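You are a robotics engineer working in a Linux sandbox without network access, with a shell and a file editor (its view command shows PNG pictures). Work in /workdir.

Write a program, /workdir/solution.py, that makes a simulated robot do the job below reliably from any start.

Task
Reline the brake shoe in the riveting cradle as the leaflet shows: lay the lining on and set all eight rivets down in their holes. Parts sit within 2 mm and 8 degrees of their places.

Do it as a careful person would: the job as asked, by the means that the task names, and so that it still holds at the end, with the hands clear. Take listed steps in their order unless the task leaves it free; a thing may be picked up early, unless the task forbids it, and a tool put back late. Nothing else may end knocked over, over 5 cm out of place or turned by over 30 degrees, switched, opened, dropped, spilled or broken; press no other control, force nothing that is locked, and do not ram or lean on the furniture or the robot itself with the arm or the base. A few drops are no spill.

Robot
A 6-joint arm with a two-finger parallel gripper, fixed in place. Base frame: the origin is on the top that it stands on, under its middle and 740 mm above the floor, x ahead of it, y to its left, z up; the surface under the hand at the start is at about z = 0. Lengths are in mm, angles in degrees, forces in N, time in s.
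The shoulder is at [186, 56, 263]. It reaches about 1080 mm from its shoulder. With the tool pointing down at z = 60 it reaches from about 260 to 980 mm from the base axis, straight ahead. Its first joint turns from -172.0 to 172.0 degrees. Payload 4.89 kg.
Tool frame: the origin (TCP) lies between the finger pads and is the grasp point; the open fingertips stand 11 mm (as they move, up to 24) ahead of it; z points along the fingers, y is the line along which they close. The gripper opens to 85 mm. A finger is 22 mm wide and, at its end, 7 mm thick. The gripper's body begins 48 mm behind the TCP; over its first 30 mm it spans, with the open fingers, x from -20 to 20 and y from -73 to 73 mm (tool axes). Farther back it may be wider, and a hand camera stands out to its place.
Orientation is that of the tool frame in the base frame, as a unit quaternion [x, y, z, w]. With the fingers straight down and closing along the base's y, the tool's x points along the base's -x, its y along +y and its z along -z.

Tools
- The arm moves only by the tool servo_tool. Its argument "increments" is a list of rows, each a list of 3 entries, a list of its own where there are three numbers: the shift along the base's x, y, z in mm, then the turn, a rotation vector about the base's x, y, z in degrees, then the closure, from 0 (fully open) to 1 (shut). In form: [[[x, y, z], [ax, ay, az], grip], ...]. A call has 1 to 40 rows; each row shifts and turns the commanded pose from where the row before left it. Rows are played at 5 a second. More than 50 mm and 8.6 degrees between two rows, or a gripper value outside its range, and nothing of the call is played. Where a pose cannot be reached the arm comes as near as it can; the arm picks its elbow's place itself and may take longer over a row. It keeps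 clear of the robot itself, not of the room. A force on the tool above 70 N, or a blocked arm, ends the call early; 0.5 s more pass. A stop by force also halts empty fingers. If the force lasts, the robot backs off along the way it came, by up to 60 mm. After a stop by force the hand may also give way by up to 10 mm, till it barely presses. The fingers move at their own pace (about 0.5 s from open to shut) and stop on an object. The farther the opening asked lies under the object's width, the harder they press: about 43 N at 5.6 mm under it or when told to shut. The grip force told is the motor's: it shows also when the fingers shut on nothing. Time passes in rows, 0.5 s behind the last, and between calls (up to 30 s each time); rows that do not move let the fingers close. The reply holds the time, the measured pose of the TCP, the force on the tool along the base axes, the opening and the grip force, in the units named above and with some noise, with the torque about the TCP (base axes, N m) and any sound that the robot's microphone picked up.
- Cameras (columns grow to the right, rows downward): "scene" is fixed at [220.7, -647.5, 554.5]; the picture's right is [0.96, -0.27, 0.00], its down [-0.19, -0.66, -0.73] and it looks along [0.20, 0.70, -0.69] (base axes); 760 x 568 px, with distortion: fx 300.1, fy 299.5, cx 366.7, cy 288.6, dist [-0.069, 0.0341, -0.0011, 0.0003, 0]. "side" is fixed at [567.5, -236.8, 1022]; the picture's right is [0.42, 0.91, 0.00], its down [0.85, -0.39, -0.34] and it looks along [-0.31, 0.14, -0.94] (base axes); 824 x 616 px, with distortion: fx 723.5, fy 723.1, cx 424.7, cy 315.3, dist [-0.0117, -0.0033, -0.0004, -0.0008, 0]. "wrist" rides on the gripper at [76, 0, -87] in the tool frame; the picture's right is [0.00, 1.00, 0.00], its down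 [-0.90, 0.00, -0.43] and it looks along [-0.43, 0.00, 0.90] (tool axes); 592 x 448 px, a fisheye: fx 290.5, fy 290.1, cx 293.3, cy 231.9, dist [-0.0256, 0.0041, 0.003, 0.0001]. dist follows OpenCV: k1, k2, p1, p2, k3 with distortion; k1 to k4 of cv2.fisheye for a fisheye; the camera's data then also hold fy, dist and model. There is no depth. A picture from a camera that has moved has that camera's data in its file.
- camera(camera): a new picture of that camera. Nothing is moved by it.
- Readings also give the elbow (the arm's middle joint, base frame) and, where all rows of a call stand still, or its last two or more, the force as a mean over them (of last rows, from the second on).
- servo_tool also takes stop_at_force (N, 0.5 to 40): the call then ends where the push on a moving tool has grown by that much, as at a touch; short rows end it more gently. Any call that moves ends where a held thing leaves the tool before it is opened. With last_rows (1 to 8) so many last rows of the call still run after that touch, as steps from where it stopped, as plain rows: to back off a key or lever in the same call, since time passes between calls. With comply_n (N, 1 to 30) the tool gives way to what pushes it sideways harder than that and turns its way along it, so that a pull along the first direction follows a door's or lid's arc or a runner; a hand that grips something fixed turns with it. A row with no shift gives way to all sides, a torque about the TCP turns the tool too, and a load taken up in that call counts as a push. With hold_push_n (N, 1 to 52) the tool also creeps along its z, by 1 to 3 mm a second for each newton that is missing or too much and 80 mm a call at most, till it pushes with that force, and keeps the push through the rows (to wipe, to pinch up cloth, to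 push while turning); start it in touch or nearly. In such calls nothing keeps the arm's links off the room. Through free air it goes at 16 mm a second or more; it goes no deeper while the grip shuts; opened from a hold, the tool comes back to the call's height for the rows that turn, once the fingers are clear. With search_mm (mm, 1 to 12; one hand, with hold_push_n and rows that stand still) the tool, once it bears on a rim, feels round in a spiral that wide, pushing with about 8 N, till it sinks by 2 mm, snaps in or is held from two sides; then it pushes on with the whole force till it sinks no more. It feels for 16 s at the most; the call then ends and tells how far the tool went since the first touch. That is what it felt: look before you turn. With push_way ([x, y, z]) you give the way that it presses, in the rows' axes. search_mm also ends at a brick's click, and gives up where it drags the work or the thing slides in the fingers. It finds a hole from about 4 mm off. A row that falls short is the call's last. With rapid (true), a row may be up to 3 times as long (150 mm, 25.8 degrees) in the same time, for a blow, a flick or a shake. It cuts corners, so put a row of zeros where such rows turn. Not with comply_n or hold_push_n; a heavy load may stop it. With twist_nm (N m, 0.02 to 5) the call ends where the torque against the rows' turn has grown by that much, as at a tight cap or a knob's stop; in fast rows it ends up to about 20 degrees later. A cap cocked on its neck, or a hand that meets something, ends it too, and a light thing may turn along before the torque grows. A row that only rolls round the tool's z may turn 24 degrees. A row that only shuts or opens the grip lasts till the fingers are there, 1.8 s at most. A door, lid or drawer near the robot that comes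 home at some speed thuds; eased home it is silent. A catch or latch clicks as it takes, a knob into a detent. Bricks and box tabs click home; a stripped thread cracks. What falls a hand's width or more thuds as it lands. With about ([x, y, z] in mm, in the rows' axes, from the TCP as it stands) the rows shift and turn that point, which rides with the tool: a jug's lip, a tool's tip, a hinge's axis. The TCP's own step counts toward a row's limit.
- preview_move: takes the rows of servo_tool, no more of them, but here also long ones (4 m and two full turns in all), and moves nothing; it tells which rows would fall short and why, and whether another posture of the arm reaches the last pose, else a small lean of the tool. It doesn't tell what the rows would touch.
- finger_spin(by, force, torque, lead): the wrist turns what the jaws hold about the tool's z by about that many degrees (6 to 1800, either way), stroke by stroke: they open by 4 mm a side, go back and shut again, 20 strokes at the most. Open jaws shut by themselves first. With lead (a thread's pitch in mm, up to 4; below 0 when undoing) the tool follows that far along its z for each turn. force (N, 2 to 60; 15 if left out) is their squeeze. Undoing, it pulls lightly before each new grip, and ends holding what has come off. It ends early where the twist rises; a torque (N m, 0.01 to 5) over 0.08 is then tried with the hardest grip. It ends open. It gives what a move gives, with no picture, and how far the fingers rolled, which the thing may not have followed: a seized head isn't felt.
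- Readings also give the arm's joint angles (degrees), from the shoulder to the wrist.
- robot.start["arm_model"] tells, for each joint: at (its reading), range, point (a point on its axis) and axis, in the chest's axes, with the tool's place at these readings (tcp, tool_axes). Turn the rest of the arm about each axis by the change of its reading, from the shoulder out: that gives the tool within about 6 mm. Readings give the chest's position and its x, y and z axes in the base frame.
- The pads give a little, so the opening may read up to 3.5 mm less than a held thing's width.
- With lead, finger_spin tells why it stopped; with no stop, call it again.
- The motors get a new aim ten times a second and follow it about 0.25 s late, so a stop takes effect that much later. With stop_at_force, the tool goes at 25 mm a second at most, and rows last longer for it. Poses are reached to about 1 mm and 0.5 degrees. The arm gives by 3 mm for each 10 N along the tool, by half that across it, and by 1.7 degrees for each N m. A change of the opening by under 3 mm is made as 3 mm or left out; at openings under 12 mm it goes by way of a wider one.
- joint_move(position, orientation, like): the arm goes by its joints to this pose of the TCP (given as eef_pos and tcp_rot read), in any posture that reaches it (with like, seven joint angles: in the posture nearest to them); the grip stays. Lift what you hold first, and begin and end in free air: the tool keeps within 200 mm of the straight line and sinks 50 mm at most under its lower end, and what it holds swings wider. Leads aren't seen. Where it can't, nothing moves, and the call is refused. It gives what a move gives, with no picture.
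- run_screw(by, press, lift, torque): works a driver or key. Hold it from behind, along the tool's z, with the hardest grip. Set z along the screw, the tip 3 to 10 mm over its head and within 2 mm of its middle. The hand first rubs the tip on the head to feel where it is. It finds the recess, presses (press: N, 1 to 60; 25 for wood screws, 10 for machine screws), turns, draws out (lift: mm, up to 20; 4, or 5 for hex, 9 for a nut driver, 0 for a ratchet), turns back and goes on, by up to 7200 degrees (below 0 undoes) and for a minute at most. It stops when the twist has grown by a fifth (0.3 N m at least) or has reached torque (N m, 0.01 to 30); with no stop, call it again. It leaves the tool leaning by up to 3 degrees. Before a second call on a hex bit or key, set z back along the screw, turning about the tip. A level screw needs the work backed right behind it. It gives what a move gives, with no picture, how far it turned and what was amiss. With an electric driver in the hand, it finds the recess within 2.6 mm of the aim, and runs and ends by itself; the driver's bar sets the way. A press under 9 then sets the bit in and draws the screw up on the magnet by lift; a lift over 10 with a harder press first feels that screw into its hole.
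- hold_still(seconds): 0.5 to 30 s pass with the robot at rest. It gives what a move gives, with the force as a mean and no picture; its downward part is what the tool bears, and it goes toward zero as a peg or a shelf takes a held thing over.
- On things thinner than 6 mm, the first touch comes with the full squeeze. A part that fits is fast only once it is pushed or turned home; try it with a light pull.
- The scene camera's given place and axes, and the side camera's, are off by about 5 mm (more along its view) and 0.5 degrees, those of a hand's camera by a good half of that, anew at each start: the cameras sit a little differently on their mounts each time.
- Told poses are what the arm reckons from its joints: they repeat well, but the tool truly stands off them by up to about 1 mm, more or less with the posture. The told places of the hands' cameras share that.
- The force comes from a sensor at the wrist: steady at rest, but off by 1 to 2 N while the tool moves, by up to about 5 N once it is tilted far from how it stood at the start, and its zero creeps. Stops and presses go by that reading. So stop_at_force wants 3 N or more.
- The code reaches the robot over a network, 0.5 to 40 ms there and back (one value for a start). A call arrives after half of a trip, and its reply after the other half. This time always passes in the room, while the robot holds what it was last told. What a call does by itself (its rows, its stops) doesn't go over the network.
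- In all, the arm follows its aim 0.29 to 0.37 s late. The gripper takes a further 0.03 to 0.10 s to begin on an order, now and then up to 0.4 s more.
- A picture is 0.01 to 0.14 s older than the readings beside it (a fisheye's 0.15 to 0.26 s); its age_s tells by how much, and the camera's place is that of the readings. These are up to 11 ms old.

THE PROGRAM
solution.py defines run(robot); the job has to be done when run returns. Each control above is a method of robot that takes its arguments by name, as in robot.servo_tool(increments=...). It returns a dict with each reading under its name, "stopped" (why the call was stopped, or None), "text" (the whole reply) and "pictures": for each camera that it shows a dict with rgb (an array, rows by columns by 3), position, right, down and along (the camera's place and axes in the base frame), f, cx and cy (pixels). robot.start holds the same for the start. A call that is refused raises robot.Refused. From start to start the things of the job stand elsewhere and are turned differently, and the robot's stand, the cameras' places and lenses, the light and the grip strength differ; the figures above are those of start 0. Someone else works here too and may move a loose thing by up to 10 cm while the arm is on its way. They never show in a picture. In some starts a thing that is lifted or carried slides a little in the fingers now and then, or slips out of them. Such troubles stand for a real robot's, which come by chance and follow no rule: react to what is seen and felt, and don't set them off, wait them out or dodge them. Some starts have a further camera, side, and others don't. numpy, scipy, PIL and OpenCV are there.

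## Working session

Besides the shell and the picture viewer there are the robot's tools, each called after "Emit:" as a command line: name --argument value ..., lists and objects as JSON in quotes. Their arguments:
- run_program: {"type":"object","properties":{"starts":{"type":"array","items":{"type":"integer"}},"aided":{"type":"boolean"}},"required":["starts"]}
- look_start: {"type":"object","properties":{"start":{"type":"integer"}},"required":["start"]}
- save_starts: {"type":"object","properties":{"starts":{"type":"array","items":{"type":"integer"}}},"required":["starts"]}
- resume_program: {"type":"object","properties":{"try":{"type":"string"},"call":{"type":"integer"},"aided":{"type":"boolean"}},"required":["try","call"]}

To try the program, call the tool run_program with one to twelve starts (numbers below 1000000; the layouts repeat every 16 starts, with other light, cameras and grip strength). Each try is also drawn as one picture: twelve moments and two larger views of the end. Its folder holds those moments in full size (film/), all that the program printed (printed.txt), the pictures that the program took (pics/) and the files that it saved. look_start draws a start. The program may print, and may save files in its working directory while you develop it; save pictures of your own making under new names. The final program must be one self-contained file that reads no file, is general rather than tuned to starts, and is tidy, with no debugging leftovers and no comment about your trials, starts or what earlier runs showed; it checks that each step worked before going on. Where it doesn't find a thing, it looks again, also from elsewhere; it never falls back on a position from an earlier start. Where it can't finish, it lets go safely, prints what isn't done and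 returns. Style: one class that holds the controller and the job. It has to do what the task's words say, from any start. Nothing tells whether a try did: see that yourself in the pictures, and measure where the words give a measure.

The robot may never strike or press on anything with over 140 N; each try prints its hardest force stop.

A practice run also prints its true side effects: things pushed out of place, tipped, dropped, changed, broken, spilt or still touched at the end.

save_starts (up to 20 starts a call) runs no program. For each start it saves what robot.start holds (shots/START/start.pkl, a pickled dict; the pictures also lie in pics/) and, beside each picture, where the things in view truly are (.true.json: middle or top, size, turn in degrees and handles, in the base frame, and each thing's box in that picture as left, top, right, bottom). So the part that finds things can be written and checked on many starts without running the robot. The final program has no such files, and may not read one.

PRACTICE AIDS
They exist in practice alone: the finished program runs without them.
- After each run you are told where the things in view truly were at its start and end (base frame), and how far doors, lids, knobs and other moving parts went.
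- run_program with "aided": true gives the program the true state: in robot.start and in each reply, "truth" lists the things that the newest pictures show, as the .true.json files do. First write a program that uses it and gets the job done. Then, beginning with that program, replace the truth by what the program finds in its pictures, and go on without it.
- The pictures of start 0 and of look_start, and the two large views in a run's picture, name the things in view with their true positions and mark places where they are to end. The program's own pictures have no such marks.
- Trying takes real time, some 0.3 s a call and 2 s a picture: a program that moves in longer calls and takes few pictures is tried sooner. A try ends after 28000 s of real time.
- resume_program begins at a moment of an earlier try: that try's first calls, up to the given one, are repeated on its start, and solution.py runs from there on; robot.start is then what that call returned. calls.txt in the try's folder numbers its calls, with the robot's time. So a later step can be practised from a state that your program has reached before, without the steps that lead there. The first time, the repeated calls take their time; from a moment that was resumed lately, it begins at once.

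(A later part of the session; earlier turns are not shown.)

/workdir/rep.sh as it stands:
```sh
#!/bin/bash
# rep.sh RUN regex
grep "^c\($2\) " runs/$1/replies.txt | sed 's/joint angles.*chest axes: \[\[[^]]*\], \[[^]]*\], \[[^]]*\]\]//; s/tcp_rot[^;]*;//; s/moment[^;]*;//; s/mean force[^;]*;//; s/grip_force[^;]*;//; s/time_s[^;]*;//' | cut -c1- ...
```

```bash
cd /workdir && cat parts/n_look.py parts/f_grips.py parts/m_motion.py
```

```text
    # ------------------------------------------------------------ looking

    def look(self):
        picture = self.robot.camera(camera="wrist")["pictures"]["wrist"]
        hand = camera_pose(picture) @ inverse(self.told_mount)
        return View(picture, hand, self.mount, self.reading["opening"])

    def look_at(self, target, eyes, yaw=None):
        """A view of the target from one of these places, the earlier ones preferred."""
        outward = unit((target - SHOULDER) * (1, 1, 0))
        places = [(rank + out / 15 + up / 15, eye + out * outward + up * UP)
                  for rank, eye in enumerate(eyes) for out, up in ((0, 0), (40, 0), (80, 30))]
        turns = [hand_pose((0, 0, 0), spin + (yaw or 0), lean)
                 for spin in range(0, 360, 20) for lean in (0, 12, 24, -12, -24)]
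        poses, costs = [], []
        for (cost, eye), pose in product(places, turns):
            sight = unit(target - eye) @ pose[:3, :3]
            aside = np.degrees(np.arccos(np.clip(sight @ BEST_SIGHT, -1, 1)))
            if aside < 22:
                poses.append(shift(*eye - pose[:3, :3] @ self.mount[:3, 3]) @ pose)
                askew = 0 if yaw is None else abs(wrap(heading(-pose[:3, 0]) - yaw)) / 5
                costs.append(cost + aside / 8 + askew)
        poses = np.array(poses)
        costs = np.where(self.room(poses, self.bulk()) > 15, costs, np.inf)
        self.travel(poses[:, None], costs)
        return self.look()

    def look_down(self, places, height, openings=()):
        """Views from above these places of the cradle's frame; those out of reach are left out."""
        views, yaw = [], heading(self.cradle[:3, 1])
        for index, (along, across) in enumerate(places):
            eye = carry(self.cradle, (along, across, height - SHOE_CROWN))
            target = carry(self.cradle, (along, across + height / 8, -SHOE_CROWN))
            if openings:
                self.opening = openings[index]
            with suppress(Trouble):
                views.append(self.look_at(target, [eye], yaw))
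        return views

    def look_around(self, point, distance, count=2):
        """Views of a point from well-separated directions."""
        views = []
        for _ in range(count):
            ways = [(turn(z=spin) @ turn(y=slant))[:3, 2]
                    for slant in (20, 35) for spin in range(0, 360, 60)] + [UP]
            ways = [way for way in ways if all(
                way @ unit(view.camera[:3, 3] - point) < 0.88 for view in views)]
            ways.sort(key=lambda way: -way @ unit(carry(self.aim, self.mount[:3, 3]) - point))
            with suppress(Trouble):
                views.append(self.look_at(point, [point + distance * way for way in ways]))
        return views

    def calibrate(self, views):
        """Find how the camera sits on the hand from where the views show the finger pads."""
        sights = []
        for view in map(copy, views):
            view.hand, view.free = np.eye(4), view.lens
            sights.append((view, pad_outline(view.opening)))
        error = best_nudge(sights[-3:], np.eye(4), (9, 9, 9, 0, 0, 0), 1.0)
        error, support = fit(sights, error, (3, 3, 3, 0.2, 0.2, 0.2))
        note("pads", support, error[:3, 3])
        if support < 0.4:
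            raise Trouble("the finger pads are not made out")
        self.mount = inverse(error) @ self.mount
        for view in views:
            view.remount(self.mount)

    def find_cradle(self):
        """Look from high up, from one side after another, till the cradle shows."""
        views = []
        for bearing in (0, 35, -35, 70, -70):
            pose = turn(z=bearing) @ hand_pose((400, 0, 380), 0)
            with suppress(Trouble):
                self.travel([[pose]], [[0.0], [np.inf]])
                views.append(self.look())
                cradle, match = locate(views, cradle_pattern(), np.array([250.0, 0.0]), 520)
                note("cradle", match)
                if match > 0.7:
                    if cradle[:2, 1] @ (cradle[:2, 3] - SHOULDER[:2]) < 0:
                        cradle = cradle @ turn(z=180)
                    self.cradle = cradle @ shift(z=SHOE_CROWN)
                    return views
        raise Trouble("the cradle is not found")

    def fit_cradle(self, views, span):
        """Place the cradle anew, taking it to be off by so many mm at most."""
        sights = [(view, cradle_outline(not self.lining_laid)) for view in views]
        guess = best_nudge(sights, self.cradle, (span, span, 0, 0, 0, span / 2), 1.5)
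        cradle, support = fit(sights, guess, (2, 2, 1, 0, 0, 1))
        note("cradle fit", support, cradle[:3, 3], heading(cradle[:3, 0]))
        if support < 0.4:
            raise Trouble("the cradle is not made out")
        self.cradle = cradle

    def map_bench(self, views):
        """Place the leaflet and the boards."""
        centre = self.cradle[:3, 3]
        leaflet, match = locate(views, leaflet_pattern(), centre, 350, 360)
        note("leaflet", match)
        if match < 0.6:
            raise Trouble("the leaflet is not found")
        self.leaflet, self.boards = leaflet, []
        for half, bushes in ((RIVET_BOARD_HALF, BUSHES), (LINING_BOARD_HALF, ())):
            board, match = locate(views, board_pattern(half, bushes), centre, 420,
                                  360 if bushes else 180, [known[0] for known in self.boards])
            outline = rigid_outline(rectangle(*half, BOARD_TOP))
            board, support = fit([(view, outline) for view in best_views(views, board[:3, 3], 3)],
                                 board, (4, 4, 0, 0, 0, 3), (6, 4, 3, 2))
            note("board", match, support, board[:2, 3])
            if match > 0.6:
                self.boards.append((board, half, bushes))

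    def grounds_at(self, point):
        """The heights of what a rivet can rest on near this place."""
        tops = [(board, half, BOARD_TOP) for board, half, _ in self.boards]
        tops.append((self.cradle, CRADLE_BASE[:2], CRADLE_BASE[2]))
        for pose, half, top in tops:
            beyond = (np.abs(carry(inverse(pose), point)[:2]) - half).max()
            if beyond < 10:
                return [top] if beyond < -10 else [0.0, top]
        return [0.0]

    def note_rivets(self, views, centre, reach, close):
        """Replace what is known of the loose rivets in a square by what the views show there.

        Close views also show rivets that lean on something or lie on the cradle.
        """
        def inside(point):
            return np.abs(point[:2] - centre[:2]).max() < reach and best_views(views, point)

        def on_bench(point):
            along, across, _ = carry(inverse(self.leaflet), point)
            in_cradle = np.abs(carry(inverse(self.cradle), point)[:2]) < (108, 33)
            return across < (-3 if abs(along) < LEAFLET_HALF[0] else 190) and not in_cradle.all()

        for index in np.flatnonzero(self.seated):
            views = without_rivet(views, self.hole(index) @ shift(z=-2))
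        found = [rivet_near(views, spot, self.grounds_at(spot))
                 for spot in filter(on_bench, brass_spots(views, centre, reach))]
        if close and len(views) > 1:
            rest = views
            for rivet in sift_rivets(views, found):
                rest = without_rivet(rest, rivet.pose) if rivet.score > 0.6 else rest
            points = [point for point in brass_bulks(rest, centre, reach)
                      if -3 < self.distance(point[None])[0] < 22 and len(best_views(rest, point)) > 1]
            found += [rivet_anyhow(best_views(rest, point), point) for point in points[:3]]
        found = sift_rivets(views, found)
        for new in found:
            new.sure = close or new.score > 0.6 and new.pose[2, 2] > 0.9
            for old in self.rivets:
                if np.linalg.norm(old.pose[:3, 3] - new.pose[:3, 3]) < 5:
                    new.misses = old.misses
        self.rivets = found + [old for old in self.rivets if not inside(old.pose[:3, 3]) and all(
            np.linalg.norm(old.pose[:3, 3] - new.pose[:3, 3]) > 12 for new in found)]
        note("rivets", [(round(r.score, 2), r.pose[:3, 3].round().astype(int).tolist(),
                         round(r.pose[2, 2], 1)) for r in found])

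    def survey_rivets(self):
        """Search the bench for loose rivets; each further search looks from other places."""
        self.opening = FULL_OPENING
        near, far = ((-85, 10), (20, -110), (-130, 60))[self.surveys % 3]
        alongs = np.array([-290, -150, -30, 90, 200, 300, 400]) - 35 * (self.surveys % 3)
        self.surveys += 1
        views = self.look_down(list(zip(alongs, cycle((near, far)))), 290)
        if len(views) < 3:
            raise Trouble("the bench cannot be looked over")
        self.map_bench(views)
        self.note_rivets(views, self.cradle[:3, 3], 540, False)

    def search_near(self, point):
        """Look closely round a place, and note the rivets that are loose or seated there."""
        along, across, _ = np.abs(carry(inverse(self.cradle), point))
        on_cradle = along < 115 and across < 45
        self.opening = FULL_OPENING
        views = self.look_around(np.r_[point[:2], 90 if on_cradle else 15], 210, 3)
        if along < 200 and across < 130:
            for index in range(len(HOLES)):
                state = self.hole_state(index, views)
                self.seated[index] = state == "seated" if state else self.seated[index]
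        self.note_rivets(views, point, 130, True)


# ---------------------------------------------------------------- ways to hold the parts

@dataclass
class Held:
    """A part in the hand: its pose in the tool frame, its width, and the tries left to this hold."""
    pose: np.ndarray
    width: float
    tries: int = 2

    def is_rivet(self):
        return self.width < LINING_HALF_WIDTH

    def spheres(self):
        if self.is_rivet():
            return np.c_[carry(self.pose, [(0, 0, -17), (0, 0, -2)]), (6, 8)]
        return np.array([[*carry(self.pose @ on_arch(LINING_RADIUS, angle, side), (0, 0, -6)), 10]
                         for angle in range(-30, 31, 6) for side in (-20, 20)])


def rivet_hold(tilt):
    """A rivet in the tool frame, held by its head and tilted so much about the closing line.

    The head sits near the pads' leading edge or corner, so that most of the shank sticks out.
    """
    slope = max(abs(np.tan(np.radians(tilt))), 1e-3)
    from_tip, from_edge = min(3.3 + slope / 2, 4.3), min(3.3 + 0.5 / slope, PAD_HALF_WIDTH)
    across = -np.sign(tilt) * (PAD_HALF_WIDTH - from_edge)
    return (shift(across, 0, fingertip(2 * HEAD_RADIUS) - from_tip) @ turn(y=180.0 - tilt)
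            @ shift(z=HEAD_THICK / 2))


def rivet_holds(tilt):
    """The ways to take a rivet that leans so much by its head, as its poses in the tool frame."""
    if tilt < 25:
        return [rivet_hold(angle) for angle in (0, 10, -10, 20, -20, 30)]
    holds = [rivet_hold(tilt + lean) for lean in (-30, -20, -10, -4, 0, 6)]
    return holds + [turn(z=180) @ hold for hold in holds]


def pinches(rivet):
    """All ways in which the pads meet a rivet from opposite sides: poses, openings and costs."""
    def contact(points, among, side):
        reach = np.where(among, side * points[..., 1], -99)
        touching = reach > reach.max(1, keepdims=True) - 0.6
        return (points * touching[..., None]).sum(1) / touching.sum(1, keepdims=True), touching

    skin = np.vstack([ring(HEAD_RADIUS, -depth) for depth in (0, HEAD_THICK)]
                     + [ring(SHANK_RADIUS, -depth, 12) for depth in range(6, 22, 3)])
    leans = [np.eye(4)] + [turn(*spin) for lean in (12, 24, 36, 48) for spin in ring(lean, 0, 12)[1:]]
    turns = np.array([turn(z=heading(rivet[:3, 2])) @ lean @ hand_pose((0, 0, 0), yaw)
                      for lean in leans for yaw in range(0, 360, 15)])
    grasps, openings, costs = [], [], []
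    for along, across, depth in product((-1.5, -10, -16), (0, -4, 4, -8, 8), (1.5, 3.5, 6)):
        tips = shift(*carry(rivet, (0, 0, along))) @ turns @ shift(across, 0, depth)
        points = carry(inverse(tips), carry(rivet, skin))
        margin = np.minimum(PAD_HALF_WIDTH - np.abs(points[..., 0]), -points[..., 2])
        (left, on_left), (right, on_right) = (contact(points, margin > 0, side) for side in (1, -1))
        high, low = (contact(points, margin > -1.5, side)[0][:, 1] for side in (1, -1))
        cover = np.minimum((margin * on_left).max(1), (margin * on_right).max(1))
        skew = np.degrees(np.arccos(np.clip(unit(left - right)[:, 1], -1, 1)))
        tips[:, :3, 3] += tips[:, :3, 1] * (high + low)[:, None] / 2
        good = (cover > 1) & (skew < 35)
        grasps.append(tips[good] @ shift(z=-fingertip(2 * HEAD_RADIUS)))
        openings.append(3 * np.ceil(np.maximum(high - low + 5, 14)[good] / 3))
        costs.append((skew / 4 + 5 * np.maximum(3 - cover, 0))[good])
    return map(np.concatenate, (grasps, openings, costs))


def lining_hold(tilt, angle, spin):
    """The lining in the tool frame, held across its arch with the fingertips clear of the shoe."""
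    reach = LINING_THICK - 2 - PAD_HALF_WIDTH * abs(np.sin(np.radians(tilt)))
    return (shift(z=fingertip(2 * LINING_HALF_WIDTH)) @ turn(y=180.0 - tilt) @ shift(z=reach)
            @ inverse(on_arch(LINING_RADIUS, angle)) @ turn(z=spin))


def lean_of(poses):
    """How far the tool is from pointing straight down."""
    return np.degrees(np.arccos(np.clip(-poses[..., 2, 2], -1, 1)))


# ---------------------------------------------------------------- the job

class Reliner:
    """The controller, what it knows of the bench, and the job."""

    def __init__(self, robot):
        self.robot = robot
        self.reading = robot.start
        self.aim = self.pose()
        self.opening = FULL_OPENING
        self.held = None
        self.told_mount = inverse(self.aim) @ camera_pose(robot.start["pictures"]["wrist"])
        self.mount = self.told_mount
        self.cradle = self.lining = self.leaflet = self.depot = None
        self.boards = []
        self.rivets = []
        self.doubts = []
        self.attempt, self.mishaps = self.aim, []
        self.surveys = 0
        self.lining_laid = False
        self.seated = [False] * len(HOLES)

    # ------------------------------------------------------------ moving

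    def pose(self):
        pose = shift(*self.reading["eef_pos"])
        pose[:3, :3] = Rotation.from_quat(self.reading["tcp_rot"]).as_matrix()
        return pose

    def flipped(self):
        return self.reading["joint angles"][5] < 0

    def joints(self):
        return joints_of(self.aim[None], self.flipped())[0]

    def lag(self):
        """What has to be added to an aim nearby for the hand to get there."""
        return self.aim @ inverse(self.pose())

    def rows(self, poses):
        grip = float(np.clip(1 - self.opening / FULL_OPENING, 0, 1))
        steps = map(difference, [self.aim, *poses[:-1]], poses)
        return [[move.tolist(), spin.tolist(), grip] for move, spin in steps]

    def play(self, poses, rest=1, **guard):
        """Run through the poses, a row each. Tell whether a touch ended a guarded move."""
        poses = list(poses) + [poses[-1]] * rest
        for first in range(0, len(poses), 40):
            part = poses[first:first + 40]
            try:
                self.reading = self.robot.servo_tool(increments=self.rows(part), **guard)
            except self.robot.Refused as refusal:
                raise Trouble(f"a move was refused: {refusal}") from refusal
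            move, spin = map(np.linalg.norm, difference(part[-1], self.pose()))
            stopped, astray = self.reading["stopped"], move > 6 or spin > 3
            short = "out of reach" in self.reading["text"]
            self.aim = self.pose() if stopped or astray or short else part[-1]
            if self.held and self.reading["opening"] < self.held.width / 5:
                self.doubts.append(self.aim[:3, 3])
                self.held = None
                raise Trouble("a part slipped out of the fingers")
            if stopped and guard or "hold_push_n" in guard:
                return True
            if stopped or astray or short and (spin > 1.2 or guard and move > 1.5):
                raise Trouble(stopped or "the arm fell short of its aim")
        return False

    def line(self, goal, step=15.0, **guard):
        return self.play(between(self.aim, goal, step, 6.0), **guard)

    def feel_round(self):
        """Press the held part down and feel round in a spiral till it sinks."""
        self.play([self.aim], rest=2, hold_push_n=10, search_mm=4, push_way=[0, 0, -1])
        self.aim = self.pose()

    def grip(self, opening):
        self.opening = opening
        self.play([self.aim], rest=3)
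        return self.reading["opening"]

    def let_go(self, opening, way):
        self.held = None
        self.grip(opening)
        self.line(shift(*way * 32) @ self.aim, 8)

    def solids(self):
        """Everything known to stand on the bench."""
        solids = [part for rivet in self.rivets for part in rivet_solids(rivet.pose)]
        solids += [part for board in self.boards for part in board_solids(*board)]
        if self.cradle is not None:
            solids += cradle_solids(self.cradle)
        if self.lining is not None:
            solids += arch_solids(self.lining, LINING_RADIUS)
        if self.leaflet is not None:
            return solids + leaflet_solids(self.leaflet)
        return solids + [upright_solid(np.eye(4), (-900, 900), (-900, 900), UNKNOWN_HEIGHT)]

    def distance(self, points):
        """How far points are from the bench and its things."""
        distance = points[..., 2].copy()
        for obstacle in self.solids():
            np.minimum(distance, solid_distance(points, obstacle), out=distance)
        return distance

    def room(self, poses, spheres):
        """For each pose, the least distance of the spheres from the bench and its things."""
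        points = carry(poses.reshape(-1, 4, 4), spheres[:, :3])
        return (self.distance(points) - spheres[:, 3]).min(1).reshape(poses.shape[:-2])

    def arm_room(self, joints, spheres):
        """For each posture, the room left to the robot itself, and between wrist and things."""
        wrists = self.distance(arm_of(joints)[2]).min(1) - WRIST_RADIUS
        return np.minimum(body_room(joints, spheres), wrists)

    def bulk(self):
        """The hand and what it holds, as spheres."""
        if self.held:
            return np.vstack([hand_spheres(self.held.width), self.held.spheres()])
        return np.vstack([hand_spheres(self.reading["opening"]), hand_spheres(self.opening)])

    def effort(self, ways):
        """A cost for each run of poses, with the wrist plain and flipped.

        Far from here, leaning or cramped costs more; so does flipping with a part in the hand,
        and so does whatever is like an attempt that went wrong.
        """
        costs, burden = [], lean_of(ways[:, 0]) / 5
        for mishap in self.mishaps:
            change = inverse(mishap) @ ways[:, 0]
            burden += 4 * ((np.linalg.norm(change[:, :3, 3], axis=1) < 45) & (change[:, 0, 0] > 0.8))
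        for flipped in (False, True):
            joints = joints_of(ways.reshape(-1, 4, 4), flipped)
            body = self.arm_room(joints, hand_spheres(30)).reshape(ways.shape[:2]).min(1)
            cost = (np.abs(joints[::ways.shape[1]] - self.joints()).max(1) / 60
                    + burden + np.maximum(15 - body, 0) / 4 + 3 * np.maximum(-body, 0)
                    + (flipped != self.flipped()) * (10 if self.held else 1))
            costs.append(np.where(body > -8, cost, np.inf))
        return np.array(costs)

    def in_reach(self, poses):
        """Ask the robot whether it can run through these poses."""
        try:
            reply = self.robot.preview_move(increments=self.rows(poses))
        except self.robot.Refused:
            return False
        return "fall short" not in reply["text"]

    def route(self, goal, beyond=()):
        """Poses to a posture, and on through those beyond, clear of everything; or None."""
        start, spheres = self.joints(), self.bulk()

        def rooms(joints):
            return np.array([self.room(arm_of(joints)[0], spheres).min(),
                             self.arm_room(joints, spheres).min()])

        @cache
        def free(here, there):
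            return (rooms(sweep(here, there, 3)) >= least).all()

        def length(stops):
            return np.linalg.norm(np.diff(arm_of(np.array(stops))[0][:, :3, 3], axis=0), axis=1).sum()

        least = np.minimum(rooms(np.array([start, goal])) - 2, (15.0, 0.0))
        if rooms(goal[None])[0] < 0:
            return None
        outs, backs = perches(start), perches(goal)
        paths = [[outs[0], out, back, backs[0], *map(tuple, beyond)] for out in outs for back in backs]
        for stops in sorted(paths, key=length):
            legs = [leg for leg in pairwise(stops) if leg[0] != leg[1]]
            if all(free(*leg) for leg in legs[::-1]):
                postures = [posture for leg in legs for posture in (*sweep(*leg), leg[1])]
                return arm_of(np.array(postures or [goal]))[0]
        return None

    def flip(self):
        """Turn the wrist over, well above the bench; tell whether there was room for that."""
        now = self.joints()
        for swing in sorted(range(-60, 61, 15), key=abs):
            stops = np.c_[[now[0] + swing] * 2, WRIST_FLIP, [np.clip(now[5], -120, 120)] * 2]
            first, last = stops[::-1] if self.flipped() else stops
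            roomy = self.room(arm_of(sweep(first, last))[0], self.bulk()).min() > 45
            if roomy and (poses := self.route(first, [last])) is not None:
                note("flip")
                self.play(poses)
                return True
        return False

    def travel(self, ways, costs=0.0):
        """Go to the start of the cheapest run of poses that the arm can do; give its number."""
        ways = np.array(ways)
        starts = np.array([joints_of(ways[:, 0], flipped) for flipped in (False, True)])
        costs = costs + np.zeros((2, len(ways)))
        for _ in range(14):
            totals = costs + self.effort(ways)
            choice = np.unravel_index(totals.argmin(), totals.shape)
            if not np.isfinite(totals[choice]):
                break
            if choice[0] != self.flipped():
                if not self.flip():
                    costs[choice[0]] = np.inf
                continue
            poses = self.route(starts[choice])
            if poses is not None:
                few = poses[::-(len(poses) // 30 + 1)][::-1]
                if self.in_reach([*few, *ways[choice[1], 1:]]):
                    self.cost = totals[choice]
                    self.attempt = ways[choice[1], 0]
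                    self.play(poses)
                    return choice[1]
            note("way refused", poses is None, starts[choice], totals[choice])
            costs[np.abs(starts - starts[choice]).max(2) < 20] += 1.5
            costs[choice] = np.inf
        raise Trouble("the arm finds no free way")
```

```bash
cd /workdir && cat parts/e_rivets.py parts/d_models.py; cat debug_tail.py; cat build.sh
```

```text
@dataclass(eq=False)
class Rivet:
    """A loose rivet: its pose, how clearly it was seen, and how often the hand failed to take it."""
    pose: np.ndarray
    score: float
    sure: bool = False
    misses: int = 0


def grid_of(pose, reach, cell):
    """The pose shifted over a level grid, the unshifted one first."""
    steps = sorted(np.arange(-reach, reach + cell / 2, cell), key=abs)
    poses = np.tile(pose, (len(steps) ** 2, 1, 1))
    poses[:, :2, 3] += list(product(steps, steps))
    return poses


def rivet_match(views, poses, layer="brass"):
    """How well the views show a rivet's silhouette with brass inside it, for each pose.

    The layer "shine" also takes anything white for brass; it serves where a rivet is expected.
    """
    inside = np.vstack([ring(4.5, -1, 6)[1:], [(0, 0, -1), (0, 0, -8), (0, 0, -13)]])
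    edges, brass = [], []
    for view in views:
        pixels, normals = edge_pixels(view, rivet_outline, poses)
        edges.append((edge_strength(view, pixels, normals) * view.sample(view.free, pixels)).mean(1))
        brass.append(view.sample(view.layers[layer], view.project(carry(poses, inside))).mean(1))
    return np.mean(edges, 0) * np.sqrt((np.mean(brass, 0) + np.max(brass, 0)) / 2)


def best_views(views, point, count=4):
    """The views that see a point most steeply and closely."""
    def remoteness(view):
        way = view.camera[:3, 3] - point
        return np.linalg.norm(way) / unit(way)[2] ** 2
    around = point + ring(10, count=4)
    return sorted((view for view in views if view.sees(around).all()), key=remoteness)[:count]


def rivet_near(views, point, grounds, reach=7.5):
    """The rivet that rests near a point at one of these heights, and how well it matches."""
    views = best_views(views, point)
    if not views:
        return None, 0.0
    standing, upside_down = shift(z=RIVET_LENGTH), turn(x=180)
    lying = [turn(z=yaw) @ shift(8, 0, LYING_HEIGHT) @ turn(y=LYING_TILT)
             for yaw in range(0, 360, 20)]
    results = []
    for rests in ([standing], [upside_down], lying):
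        best, best_score = None, -1.0
        for rest, ground in product(rests, grounds):
            poses = grid_of(shift(*point[:2], ground) @ rest, reach, 1.5)
            scores = rivet_match(views, poses)
            if scores.max() > best_score:
                best, best_score = poses[scores.argmax()], scores.max()
        best = settle_rivet(views, best)
        results.append((best, rivet_match(views, best[None])[0]))
        if results[-1][1] > CLEAR_RIVET:
            break
    return max(results, key=lambda result: result[1])


def fit_rivet(views, pose, axes, spread):
    """Fit a rivet that may be off by the spread along and about the axes of another frame."""
    frame = axes.copy()
    frame[:3, 3] = carry(pose, (0, 0, -HEAD_THICK / 2))
    rest = inverse(frame) @ pose

    def outline(eye):
        points, ways = rivet_outline(carry(inverse(rest), eye))
        return carry(rest, points), ways @ rest[:3, :3].T
    return fit([(view, outline) for view in views], frame, spread, (3, 2, 1.5))[0] @ rest


def settle_rivet(views, pose):
    """Fit a rivet that rests on something level."""
    return fit_rivet(views, pose, np.eye(4), (2, 2, 0, 0, 0, 0 if abs(pose[2, 2]) > 0.9 else 8))


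def rivet_anyhow(views, point):
    """The rivet whose bulk is at a point, whichever way it leans, and how well it matches."""
    moves, found = np.array(list(product((0, -2, 2, -4, 4), repeat=3))), []
    for slant in range(0, 181, 20):
        for yaw in np.linspace(0, 360, 1 + int(17 * np.sin(np.radians(slant))), endpoint=False):
            poses = np.tile(turn(z=yaw) @ turn(y=slant) @ shift(z=5), (len(moves), 1, 1))
            poses[:, :3, 3] += point + moves
            scores = rivet_match(views, poses)
            found.append((scores.max(), poses[scores.argmax()]))
    poses = [fit_rivet(views, pose, pose, (2, 2, 2, 10, 10, 0))
             for _, pose in sorted(found, key=lambda result: -result[0])[:6]]
    return max(((pose, rivet_match(views, pose[None])[0]) for pose in poses),
               key=lambda result: result[1])


def brass_spots(views, centre, reach, cell=2.0):
    """Places on the bench where the views show a spot of brass."""
    steps = np.arange(-reach, reach, cell)
    grid = np.dstack(np.meshgrid(steps, steps, indexing="ij")) + centre[:2]
    spots = np.zeros(grid.shape[:2])
    for height in (LYING_HEIGHT, RIVET_LENGTH, BOARD_TOP + RIVET_LENGTH):
        brass = np.nan_to_num(top_down(views, "brass", grid, height))
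        spot = ndimage.gaussian_filter(brass, 3 / cell) - ndimage.gaussian_filter(brass, 10 / cell)
        np.maximum(spots, spot, out=spots)
    peaks = (spots > 0.17) & (spots == ndimage.maximum_filter(spots, int(14 / cell)))
    return [np.r_[place, BOARD_TOP] for place in grid[peaks]]


def brass_bulks(views, centre, reach, cell=2.5):
    """Points in the room at which at least two of the views show brass."""
    steps = np.arange(-reach, reach, cell)
    grid = np.stack(np.meshgrid(centre[0] + steps, centre[1] + steps, np.arange(0, 135, cell)), -1)
    brass = []
    for view in views:
        pixels = view.project(grid)
        brass.append(view.sample(view.layers["brass"], pixels) * view.sample(view.free, pixels))
    brass = np.sort(brass, 0)
    bulk = ndimage.gaussian_filter((brass[-2] + brass[-3:].min(0)) / 2, 3 / cell)
    peaks = (bulk > 0.3) & (bulk == ndimage.maximum_filter(bulk, int(14 / cell)))
    return grid[peaks][np.argsort(-bulk[peaks])]


def without_rivet(views, pose):
    """Copies of the views in which the brass of this rivet is wiped out."""
    views = [copy(view) for view in views]
    for view in views:
        view.layers = {"brass": view.layers["brass"].copy()}
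        hull = cv2.convexHull(edge_pixels(view, rivet_outline, pose[None])[0][0].astype(np.int32))
        cv2.fillConvexPoly(view.layers["brass"], hull, 0)
        cv2.polylines(view.layers["brass"], [hull], True, 0, 3)
    return views


def sift_rivets(views, found):
    """The true ones of these (pose, score), the clearest first; no brass serves two of them."""
    rivets = []
    for pose, _ in sorted(found, key=lambda result: -result[1]):
        seeing = [] if pose is None else best_views(views, pose[:3, 3])
        score = rivet_match(seeing, pose[None])[0] if seeing else 0.0
        if score > LEAST_RIVET:
            rivets.append(Rivet(pose, score))
            views = without_rivet(views, pose)
    return rivets


def held_rivet(view, expected):
    """The pose in the tool frame of a rivet between the pads, and how well it matches.

    A view can't tell a slide along its line of sight, so only slides across that are tried.
    """
    head = carry(expected, (0, 0, -HEAD_THICK / 2))
    across = unit(np.cross((0, 1, 0), head - view.mount[:3, 3]) + (1, 0, 0))
    slides = sorted(np.arange(-10, 10.1, 0.5), key=abs)
    best, best_score = None, -1.0
    for tilt, roll in product((0, -6, 6, -12, 12, -20, 20, -30, 30), (0, -5, 5, -10, 10)):
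        rest = shift(*head) @ turn(roll, tilt) @ shift(*-head) @ expected
        poses = view.hand @ np.array([shift(*slide * across) @ rest for slide in slides])
        scores = rivet_match([view], poses, "shine") - np.abs(slides) / 100 - np.hypot(tilt, roll) / 300
        if scores.max() > best_score:
            best, best_score = poses[scores.argmax()], scores.max()
    axes = view.hand @ turn(y=-np.degrees(np.arcsin(across[2])))
    best = fit_rivet([view], best, axes, (1, 0.3, 0, 2, 3, 2))
    return inverse(view.hand) @ best, rivet_match([view], best[None], "shine")[0]


def hole_shows(view, hole):
    """What a slanting view shows in a hole: "seated", "empty" or "other"; None if it can't tell.

    A seated head lies below the lining's face, so that the hole's far wall shows beyond it.
    """
    eye = carry(inverse(hole), view.camera[:3, 3])
    slant = np.hypot(*eye[:2]) / max(eye[2], 1)
    if not 0.33 < slant < 1.2 or np.linalg.norm(eye) > 280:
        return None
    sunk, far = np.array([SEAT_DEPTH * slant, 0, 0]), slice(8, 17)
    zones = (ring(3.5, 0, 8) + sunk / 2, ring(HEAD_RADIUS - 2)[far] + sunk,
             ring(HEAD_RADIUS + 0.1)[far] + sunk / 2, ring(COUNTERBORE + 2.3))
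    pixels = [view.project(carry(hole @ turn(z=heading(eye)), zone)) for zone in zones]
    shown = [view.sample(view.free, zone) > 0.5 for zone in pixels]
    if np.mean(np.concatenate(shown[:3])) < 0.85 or shown[3].mean() < 0.5:
        return None
    colour = np.dstack([view.layers["yellow"], view.layers["green"]])
    middle, edge, wall, around = (view.sample(colour, zone[ok]) for zone, ok in zip(
        pixels, (shown[0], shown[1] & shown[2], shown[1] & shown[2], shown[3])))
    plain = np.median(around, 0)
    head = np.mean((middle[:, 0] > plain[0] + 0.3) | (middle[:, 1] > max(plain[1] + 0.1, 5.4)))
    sunken = np.mean((wall < edge - 0.17).any(1))
    beside = np.mean(around[:, 0] > plain[0] + 0.3)
    hole_shows.last = slant, head, sunken, beside
    if beside > 0.1:
        return "other"
    return "seated" if head > 0.85 and sunken > 0.5 else "empty" if head < 0.6 else "other"


# ---------------------------------------------------------------- what the things look like

def arch_curves(radius, bore, half_width, half_arc):
    """The rims of the eight holes and the two long edges of an arch."""
    curves = []
    for angle, side in HOLES:
        rim, place = ring(bore), on_arch(radius, angle, side)
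        rim[:, 2] = -rim[:, 0] ** 2 / (2 * radius)
        curves.append(curve(carry(place, rim), place[:3, 2]))
    for side in (-half_width, half_width):
        places = np.array([on_arch(radius, angle, side)
                           for angle in np.linspace(-half_arc, half_arc, 33)])
        curves.append(curve(places[:, :3, 3], places[1:, :3, 2]))
    return curves


def lining_outline():
    curves = arch_curves(LINING_RADIUS, COUNTERBORE, LINING_HALF_WIDTH, LINING_HALF_ARC)
    for angle in (-LINING_HALF_ARC, LINING_HALF_ARC):
        ends = [on_arch(LINING_RADIUS, angle, side * LINING_HALF_WIDTH) for side in (-1, 1)]
        curves.append(segment(ends[0][:3, 3], ends[1][:3, 3], ends[0][:3, 2]))
    return rigid_outline(curves, 0.45)


def cradle_outline(bare):
    """The tops of the cradle's guides and, while it is bare, the shoe."""
    (start, end), (inner, outer), top = CHEEK
    cheek, stop = top - SHOE_CROWN, END_STOP[1] - SHOE_CROWN
    curves = mirrored([segment((start, outer, cheek), (end, outer, cheek), step=2),
                       segment((end, 0, stop), (end, inner, stop), step=2)])
    if bare:
        curves += arch_curves(SHOE_RADIUS, SHOE_BORE, SHOE_HALF_WIDTH, 24)
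    return rigid_outline(curves, 0.45)


def pad_outline(opening):
    """The finger pads in the tool frame: their grey flanks and the far edges of their faces."""
    flank = [(11, 1.6, -2.7), (11, 6.9, -2.7), (11, 6.9, -37), (11, 1.6, -37), (11, 1.6, -2.7)]
    edges = [*zip(flank, flank[1:]), ((-10.3, 0, -5), (-10.3, 0, -33)), ((-7, 0, 0), (7, 0, 0))]
    tip = np.array([0, opening / 2, fingertip(opening)])
    curves = [segment(tip + start, tip + end, step=1.5) for start, end in edges]
    return rigid_outline(curves + [elements * (1, -1, 1) for elements in curves], -2)


def rivet_outline(eye):
    """A rivet's silhouette; its rounded edges make it look a little slimmer than it is."""
    pieces = []
    for radius, height, outward in ((7.7, -0.5, 1), (7.6, -2.2, -1), (3.7, -20.2, -1)):
        elements = curve(ring(radius, height, int(4 * radius)), UP)
        wall_seen = elements[:, 0, :2] @ eye[:2] > radius ** 2
        pieces.append(elements[wall_seen != (outward * (eye[2] - height) > 0)])
    across = 3.7 * unit(np.cross(UP, eye))
    pieces += [segment(way - 3 * UP, way - 20 * UP, step=1.5) for way in (across, -across)]
    head, shank = np.concatenate(pieces[:2]), np.concatenate(pieces[2:])
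    sight = unit(eye - shank[:, 0])
    for height in (0, -HEAD_THICK):
        passing = shank[:, 0] + sight * ((height - shank[:, 0, 2]) / (sight[:, 2] + 1e-9))[:, None]
        clear = np.hypot(passing[:, 0], passing[:, 1]) > HEAD_RADIUS
        shank, sight = shank[clear], sight[clear]
    return tuple(np.concatenate([head, shank]).swapaxes(0, 1)[:2])


def cradle_pattern():
    """A grey shoe between green guides, on a green base that stands on wood."""
    guides = [[(x * 75, y), (x * 102, y)] for x in (-1, 1) for y in (-20, -7, 7, 20)]
    guides += [[(x * along, y * 15), (x * along, y * 34)]
               for x in (-1, 1) for y in (-1, 1) for along in (78, 88)]
    base = border(rectangle(*CRADLE_BASE[:2], step=25), 7)[:, ::-1]
    return [("red", 84, np.array(guides, float), 0.15), ("red", CRADLE_BASE[2], base, 0.25)]


def lining_pattern():
    """A grey strip on wood."""
    return [("wood", 42, border(rectangle(92, LINING_HALF_WIDTH, step=16), 10)[:, ::-1], 0.2)]


def board_pattern(half, bushes=()):
    """A pale board on the darker bench, with its brown bushes."""
    pattern = [("blue", BOARD_TOP, border(rectangle(*half, step=20), 6), 0.25)]
    if bushes:
        pairs = [[(x + 19 * a, y + 19 * b), (x + 6 * a, y + 6 * b)]
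                 for x, y in bushes for a, b in ((1, 1), (-1, -1))]
        pattern.append(("blue", BUSH_TOP, np.array(pairs, float), 0.15))
    return pattern


def leaflet_pattern():
    """The white sheet's foot on the bench; the leaflet leans back towards +y."""
    half = LEAFLET_HALF[0]
    foot = [segment(start, end, step=step) for start, end, step in (
        ((-half, 24, 0), (-half, 4, 0), 4), ((-half, 0, 0), (half, 0, 0), 20),
        ((half, 4, 0), (half, 24, 0), 4))]
    return [("paper", 8, border(foot, 7), 0.8)]


def lining_guesses(views, cradle, cell=5.0, margin=18):
    """The poses, level or leaning, at which the lining's holes fall best on dark spots."""
    frame = cradle @ shift(z=-SHOE_CROWN)
    steps = [np.arange(low - margin * cell, high + margin * cell, cell)
             for low, high in ((-430, 430), (-200, 160), (30, 135))]
    grid = carry(frame, np.stack(np.meshgrid(*steps, indexing="ij"), -1))
    dark = sum(view.sample(view.dark_spots(), view.project(grid)) for view in views)
    places = grid[margin:-margin, margin:-margin, margin:-margin]
    holes = [carry(on_arch(LINING_RADIUS, *hole), (0, 0, -3)) for hole in HOLES]
    (x, y, z), found = places.shape[:3], []
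    for yaw, pitch, roll in product(range(-90, 90, 5), range(-54, 55, 6), (0, -20, 20)):
        pose = turn(z=yaw) @ turn(y=pitch) @ turn(x=roll)
        cells = (carry(pose, holes) / cell).round().astype(int) + margin
        total = sum(dark[a:a + x, b:b + y, c:c + z] for a, b, c in cells)
        pose = frame @ pose
        pose[:3, 3] = places[np.unravel_index(total.argmax(), total.shape)]
        found.append((total.max(), pose))
    return [pose for _, pose in sorted(found, key=lambda result: -result[0])[:30]]


def loose_lining(views, cradle):
    """The pose of the lining, wherever it rests face up, and the support for it."""
    sights = [(view, lining_outline()) for view in views]

    def best_of(guesses):
        fits = [fit(sights, guess, (4, 4, 4, 8, 4, 4), (7, 6, 5, 4, 3, 2, 1.5)) for guess in guesses]
        return max(fits, key=lambda result: result[1] * evidence(sights, result[0][None])[0])

    level = locate(views, lining_pattern(), cradle[:3, 3], 480)[0]
    level = level @ shift(z=LINING_RISE + BOARD_TOP / 2)
    near = [(view, lining_outline()) for view in best_views(views, level[:3, 3], 2) or views]
    lining, support = fit(near, best_nudge(near, level, (10, 8, 12, 0, 0, 2), 2.0), (3, 3, 3, 2, 3, 3))
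    if support > 0.6:
        return lining, support
    lining = best_of(lining_guesses(views, cradle))[0]
    return best_of([lining @ on_arch(LINING_RADIUS, rows * 2 * HOLES[2][0]) for rows in (0, 1, -1)])


def arch_solids(crown, radius):
    """An arch as a row of boxes, one of them flat on each pair of holes."""
    return [solid(crown @ on_arch(radius, angle) @ shift(z=-20), (15, SHOE_HALF_WIDTH, 20))
            for angle in np.linspace(HOLES[4][0], HOLES[6][0], 7)]


def upright_solid(pose, x_range, y_range, top, rounding=0.0):
    """A box that stands on the bench, placed in the level frame of a pose."""
    low, high = np.array([x_range, y_range, (0, top)], float).T
    floor = shift(*pose[:2, 3]) @ turn(z=heading(pose[:3, 0]))
    return solid(floor @ shift(*(low + high) / 2), np.abs(high - low) / 2, rounding)


def cradle_solids(cradle):
    length, width, top = CRADLE_BASE
    solids = [upright_solid(cradle, (-length, length), (-width, width), top),
              upright_solid(cradle, (-95, 95), (-SHOE_HALF_WIDTH, SHOE_HALF_WIDTH), 65)]
    for end in (-1, 1):
        solids.append(upright_solid(cradle, np.multiply(end, END_STOP[0]), (-30, 30), END_STOP[1]))
        solids += [upright_solid(cradle, np.multiply(end, CHEEK[0]), np.multiply(side, CHEEK[1]),
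                                 CHEEK[2]) for side in (-1, 1)]
    return solids + arch_solids(cradle, SHOE_RADIUS)


def board_solids(board, half, bushes=()):
    return ([upright_solid(board, (-half[0], half[0]), (-half[1], half[1]), BOARD_TOP)]
            + [upright_solid(board, (x, x), (y, y), BUSH_TOP, BUSH_RADIUS) for x, y in bushes])


def leaflet_solids(leaflet):
    """The leaning sheet with a margin that grows upward, and the unseen room behind it."""
    width, length = LEAFLET_HALF
    sheet = leaflet @ turn(x=2.5 - LEAFLET_LEAN) @ shift(y=60, z=length)
    return [solid(sheet, (width, 60, length), 3),
            upright_solid(leaflet, (-900, 900), (220, 600), 1500)]


def rivet_solids(pose):
    return [solid(pose @ shift(z=-HEAD_THICK / 2), (0, 0, HEAD_THICK / 2), HEAD_RADIUS),
            solid(pose @ shift(z=-RIVET_LENGTH / 2), (0, 0, RIVET_LENGTH / 2), SHANK_RADIUS)]


import pickle as _pickle, time as _time, traceback as _tb
_LOG=open('notes.txt','w'); _REP=open('replies.txt','w'); _VIEWS=[]; _ME=[]; _N=[0]
def _f(x):
    if isinstance(x,np.ndarray): return '['+' '.join('%.1f'%v for v in x.ravel())+']'
    if isinstance(x,(float,np.floating)): return '%.2f'%x
    if isinstance(x,(list,tuple)): return '('+' '.join(_f(v) for v in x)+')'
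    return str(x)
def note(*a):
    print('%.0fs c%d #%d'%(_ME[0].reading['time_s'],_N[0],len(_VIEWS)-1),*map(_f,a),file=_LOG,flush=True)
class _Spy:
    def __init__(self,robot): self._r=robot; self.start=robot.start; self.Refused=robot.Refused
    def __getattr__(self,name):
        fn=getattr(self._r,name)
        def call(**k):
            _N[0]+=1
            try: r=fn(**k)
            except self._r.Refused as e:
                print('c%d'%_N[0],name,'REFUSED',e,file=_REP,flush=True); raise
            rows=k.get('increments',[])
            print('c%d'%_N[0],name,len(rows),_f(np.sum([x[0] for x in rows],0)) if rows else '',{a:b for a,b in k.items() if a!='increments'},'|',r['text'].replace('\n',' ; ')[:900],file=_REP,flush=True)
            if name=='camera':
                picture=r['pictures']['wrist']; me=_ME[0]
                _VIEWS.append((picture,camera_pose(picture)@inverse(me.told_mount),me.reading['opening'],me.reading['time_s'],r.get('truth')))
            return r
        return call
_play=Reliner.play
def _play2(self,*a,**k):
    try: return _play(self,*a,**k)
    finally:
        if self.reading['stopped']: note('stopped:',self.reading['stopped'][:70],'| open',self.reading['opening'],'at',self.reading['eef_pos'])
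Reliner.play=_play2
_tinit=Trouble.__init__
def _tinit2(self,*a): _tinit(self,*a); note('TROUBLE',*a)
Trouble.__init__=_tinit2
def run(robot):
    me=Reliner(_Spy(robot)); _ME.append(me)
    try: me.run()
    except Exception: note(_tb.format_exc()); print(_tb.format_exc()[-600:])
    finally:
        note('cpu',_time.process_time())
        _pickle.dump((_VIEWS,me.mount,me.cradle,me.lining,me.leaflet,me.boards),open('views.pkl','wb'))
def note_truth(view,expected,seen):
    T=_VIEWS[-1][4]
    if T:
        t=min([t for t in T if t['name'].endswith('rivet')],key=lambda t:np.linalg.norm(np.array(t['centre'])-view.hand[:3,3]))
        c=carry(inverse(view.hand),t['centre']); note('   true slide',c-carry(expected,(0,0,-10.5)),'err',carry(seen,(0,0,-10.5))-c)
#!/bin/bash
cd /workdir; cat parts/[a-z]_*.py debug_tail.py > solution.py; python3 -m py_compile solution.py && wc -l solution.py
```

```bash
cd /workdir && ./rep.sh 025_start8 "44[6-9]" 420; ./rep.sh 025_start8 "45[0-2]" 420; echo; ./rep.sh 025_start11 "19[7-9]" 420;  ./rep.sh 025_start11 "20[0-2]" 420; cat ed.py; cat exp/e8.py
```

```text
c446 servo_tool 6 [-67.8 7.1 -35.9] {} |  eef_pos: [262.8, -213.0, 83.3] ;  force: [-0.4, -0.7, 0.1] ;   opening: 24.8 ;  
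c447 camera 0  {'camera': 'wrist'} | taken
c448 servo_tool 4 [-0.1 -0.3 -39.0] {} |  eef_pos: [262.0, -213.1, 43.7] ;  force: [0.1, -0.4, 0.4] ;  opening: 30.0 ;  
c449 servo_tool 5 [1.2 -0.9 -14.7] {'stop_at_force': 8} |  eef_pos: [263.7, -214.4, 28.5] ;  force: [0.4, -0.3, 0.4] ;  opening: 30.0 ;  
c450 servo_tool 4 [0.0 0.0 0.0] {} |  eef_pos: [263.8, -214.9, 35.8] ;  force: [-0.8, 1.3, 2.5] ;   opening: 2.8 ;   ; stops so far: 1, the hardest at 70 N ; stopped in row 4: the force on the tool passed its limit at 70 N (the readings are from after the stop); the commanded pose is now the measured one
c451 servo_tool 5 [-0.0 -0.0 30.0] {} |  eef_pos: [263.7, -214.5, 64.4] ;  force: [-0.1, -0.7, 0.0] ;  opening: 22.0 ;   ; stops so far: 1, the hardest at 70 N
c452 preview_move 7 [12.1 -13.6 62.3] {} | every row is in reach

c197 camera 0  {'camera': 'wrist'} | taken
c198 servo_tool 4 [1.3 1.4 -39.0] {} |  eef_pos: [430.7, 108.2, 45.5] ;  force: [0.3, -0.5, 0.0] ;  opening: 25.5 ;  
c199 servo_tool 6 [0.4 -0.1 -16.5] {'stop_at_force': 8} |  eef_pos: [430.6, 108.1, 28.7] ;  force: [-0.4, -0.3, 0.0] ;  opening: 25.5 ;  
c200 servo_tool 4 [0.0 0.0 0.0] {} |  eef_pos: [430.8, 108.4, 35.3] ;  force: [0.1, 1.4, 18.7] ;   opening: 2.8 ;  
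c201 servo_tool 5 [-0.1 0.1 30.0] {} |  eef_pos: [430.8, 108.1, 58.5] ;  force: [0.0, -0.2, -0.5] ;  opening: 22.1 ;  
c202 preview_move 7 [35.5 17.9 65.1] {} | every row is in reach
def sub(f,a,b,n=1):
    f='/workdir/parts/'+f if '/' not in f else f
    s=open(f).read(); assert s.count(a)>=1,(f,a); open(f,'w').write(s.replace(a,b) if n==0 else s.replace(a,b,n))
def cut(f,a,b,new):
    f='/workdir/parts/'+f if '/' not in f else f
    s=open(f).read(); i=s.index(a); j=s.index(b,i) if b else len(s); open(f,'w').write(s[:i]+new+s[j:])

# rivets dropped on their way
_play3=Reliner.play; _ST={'n':0,'held':None,'rng':None}
def _play4(self,poses,*a,**k):
    if _ST['rng'] is None: _ST['rng']=np.random.default_rng(int(abs(self.robot.start['eef_pos'][0]*SEED+self.robot.start['pictures']['wrist']['f']*1000))); _ST['which']=set(_ST['rng'].choice(10,4,replace=False))
    if self.held and self.held.is_rivet() and self.held is not _ST['held'] and len(poses)>4 and np.linalg.norm(poses[-1][:2,3]-self.aim[:2,3])>50:
        _ST['held']=self.held; _ST['n']+=1
        if _ST['n']-1 in _ST['which']:
            P=list(poses); n=int(_ST['rng'].uniform(0,1)*len(P))
            while n>35: _play3(self,P[:30],rest=0); P=P[30:]; n-=30
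            P=(P+[P[-1]]*3)[:n+3]; rows=self.rows(P)
            for r in rows[n:]: r[2]=0.65
            self.reading=self.robot.servo_tool(increments=rows); self.aim=self.pose()
            note('DROP',carry(inverse(self.cradle),P[n+1][:3,3])+(0,0,98))
            held=self.held; self.held=None; _play3(self,[self.aim],rest=3); self.held=held
            return _play3(self,[self.aim],rest=1)
    return _play3(self,poses,*a,**k)
Reliner.play=_play4
_sn=Reliner.search_near
def _sn2(self,p):
    _sn(self,p); T=_VIEWS[-1][4] or []
    for t in T:
        if t['name'].endswith('rivet') and t['tilt']>35 or t['name'].endswith('rivet') and t['centre'][2]>30 and t['centre'][2] not in (92,76,77): note('TRUE',carry(inverse(self.cradle),t['centre'])+(0,0,98),t['tilt'],'found',min([np.linalg.norm(carry(r.pose,(0,0,-10.5))-t['centre']) for r in self.rivets]+[99]))
Reliner.search_near=_sn2
```

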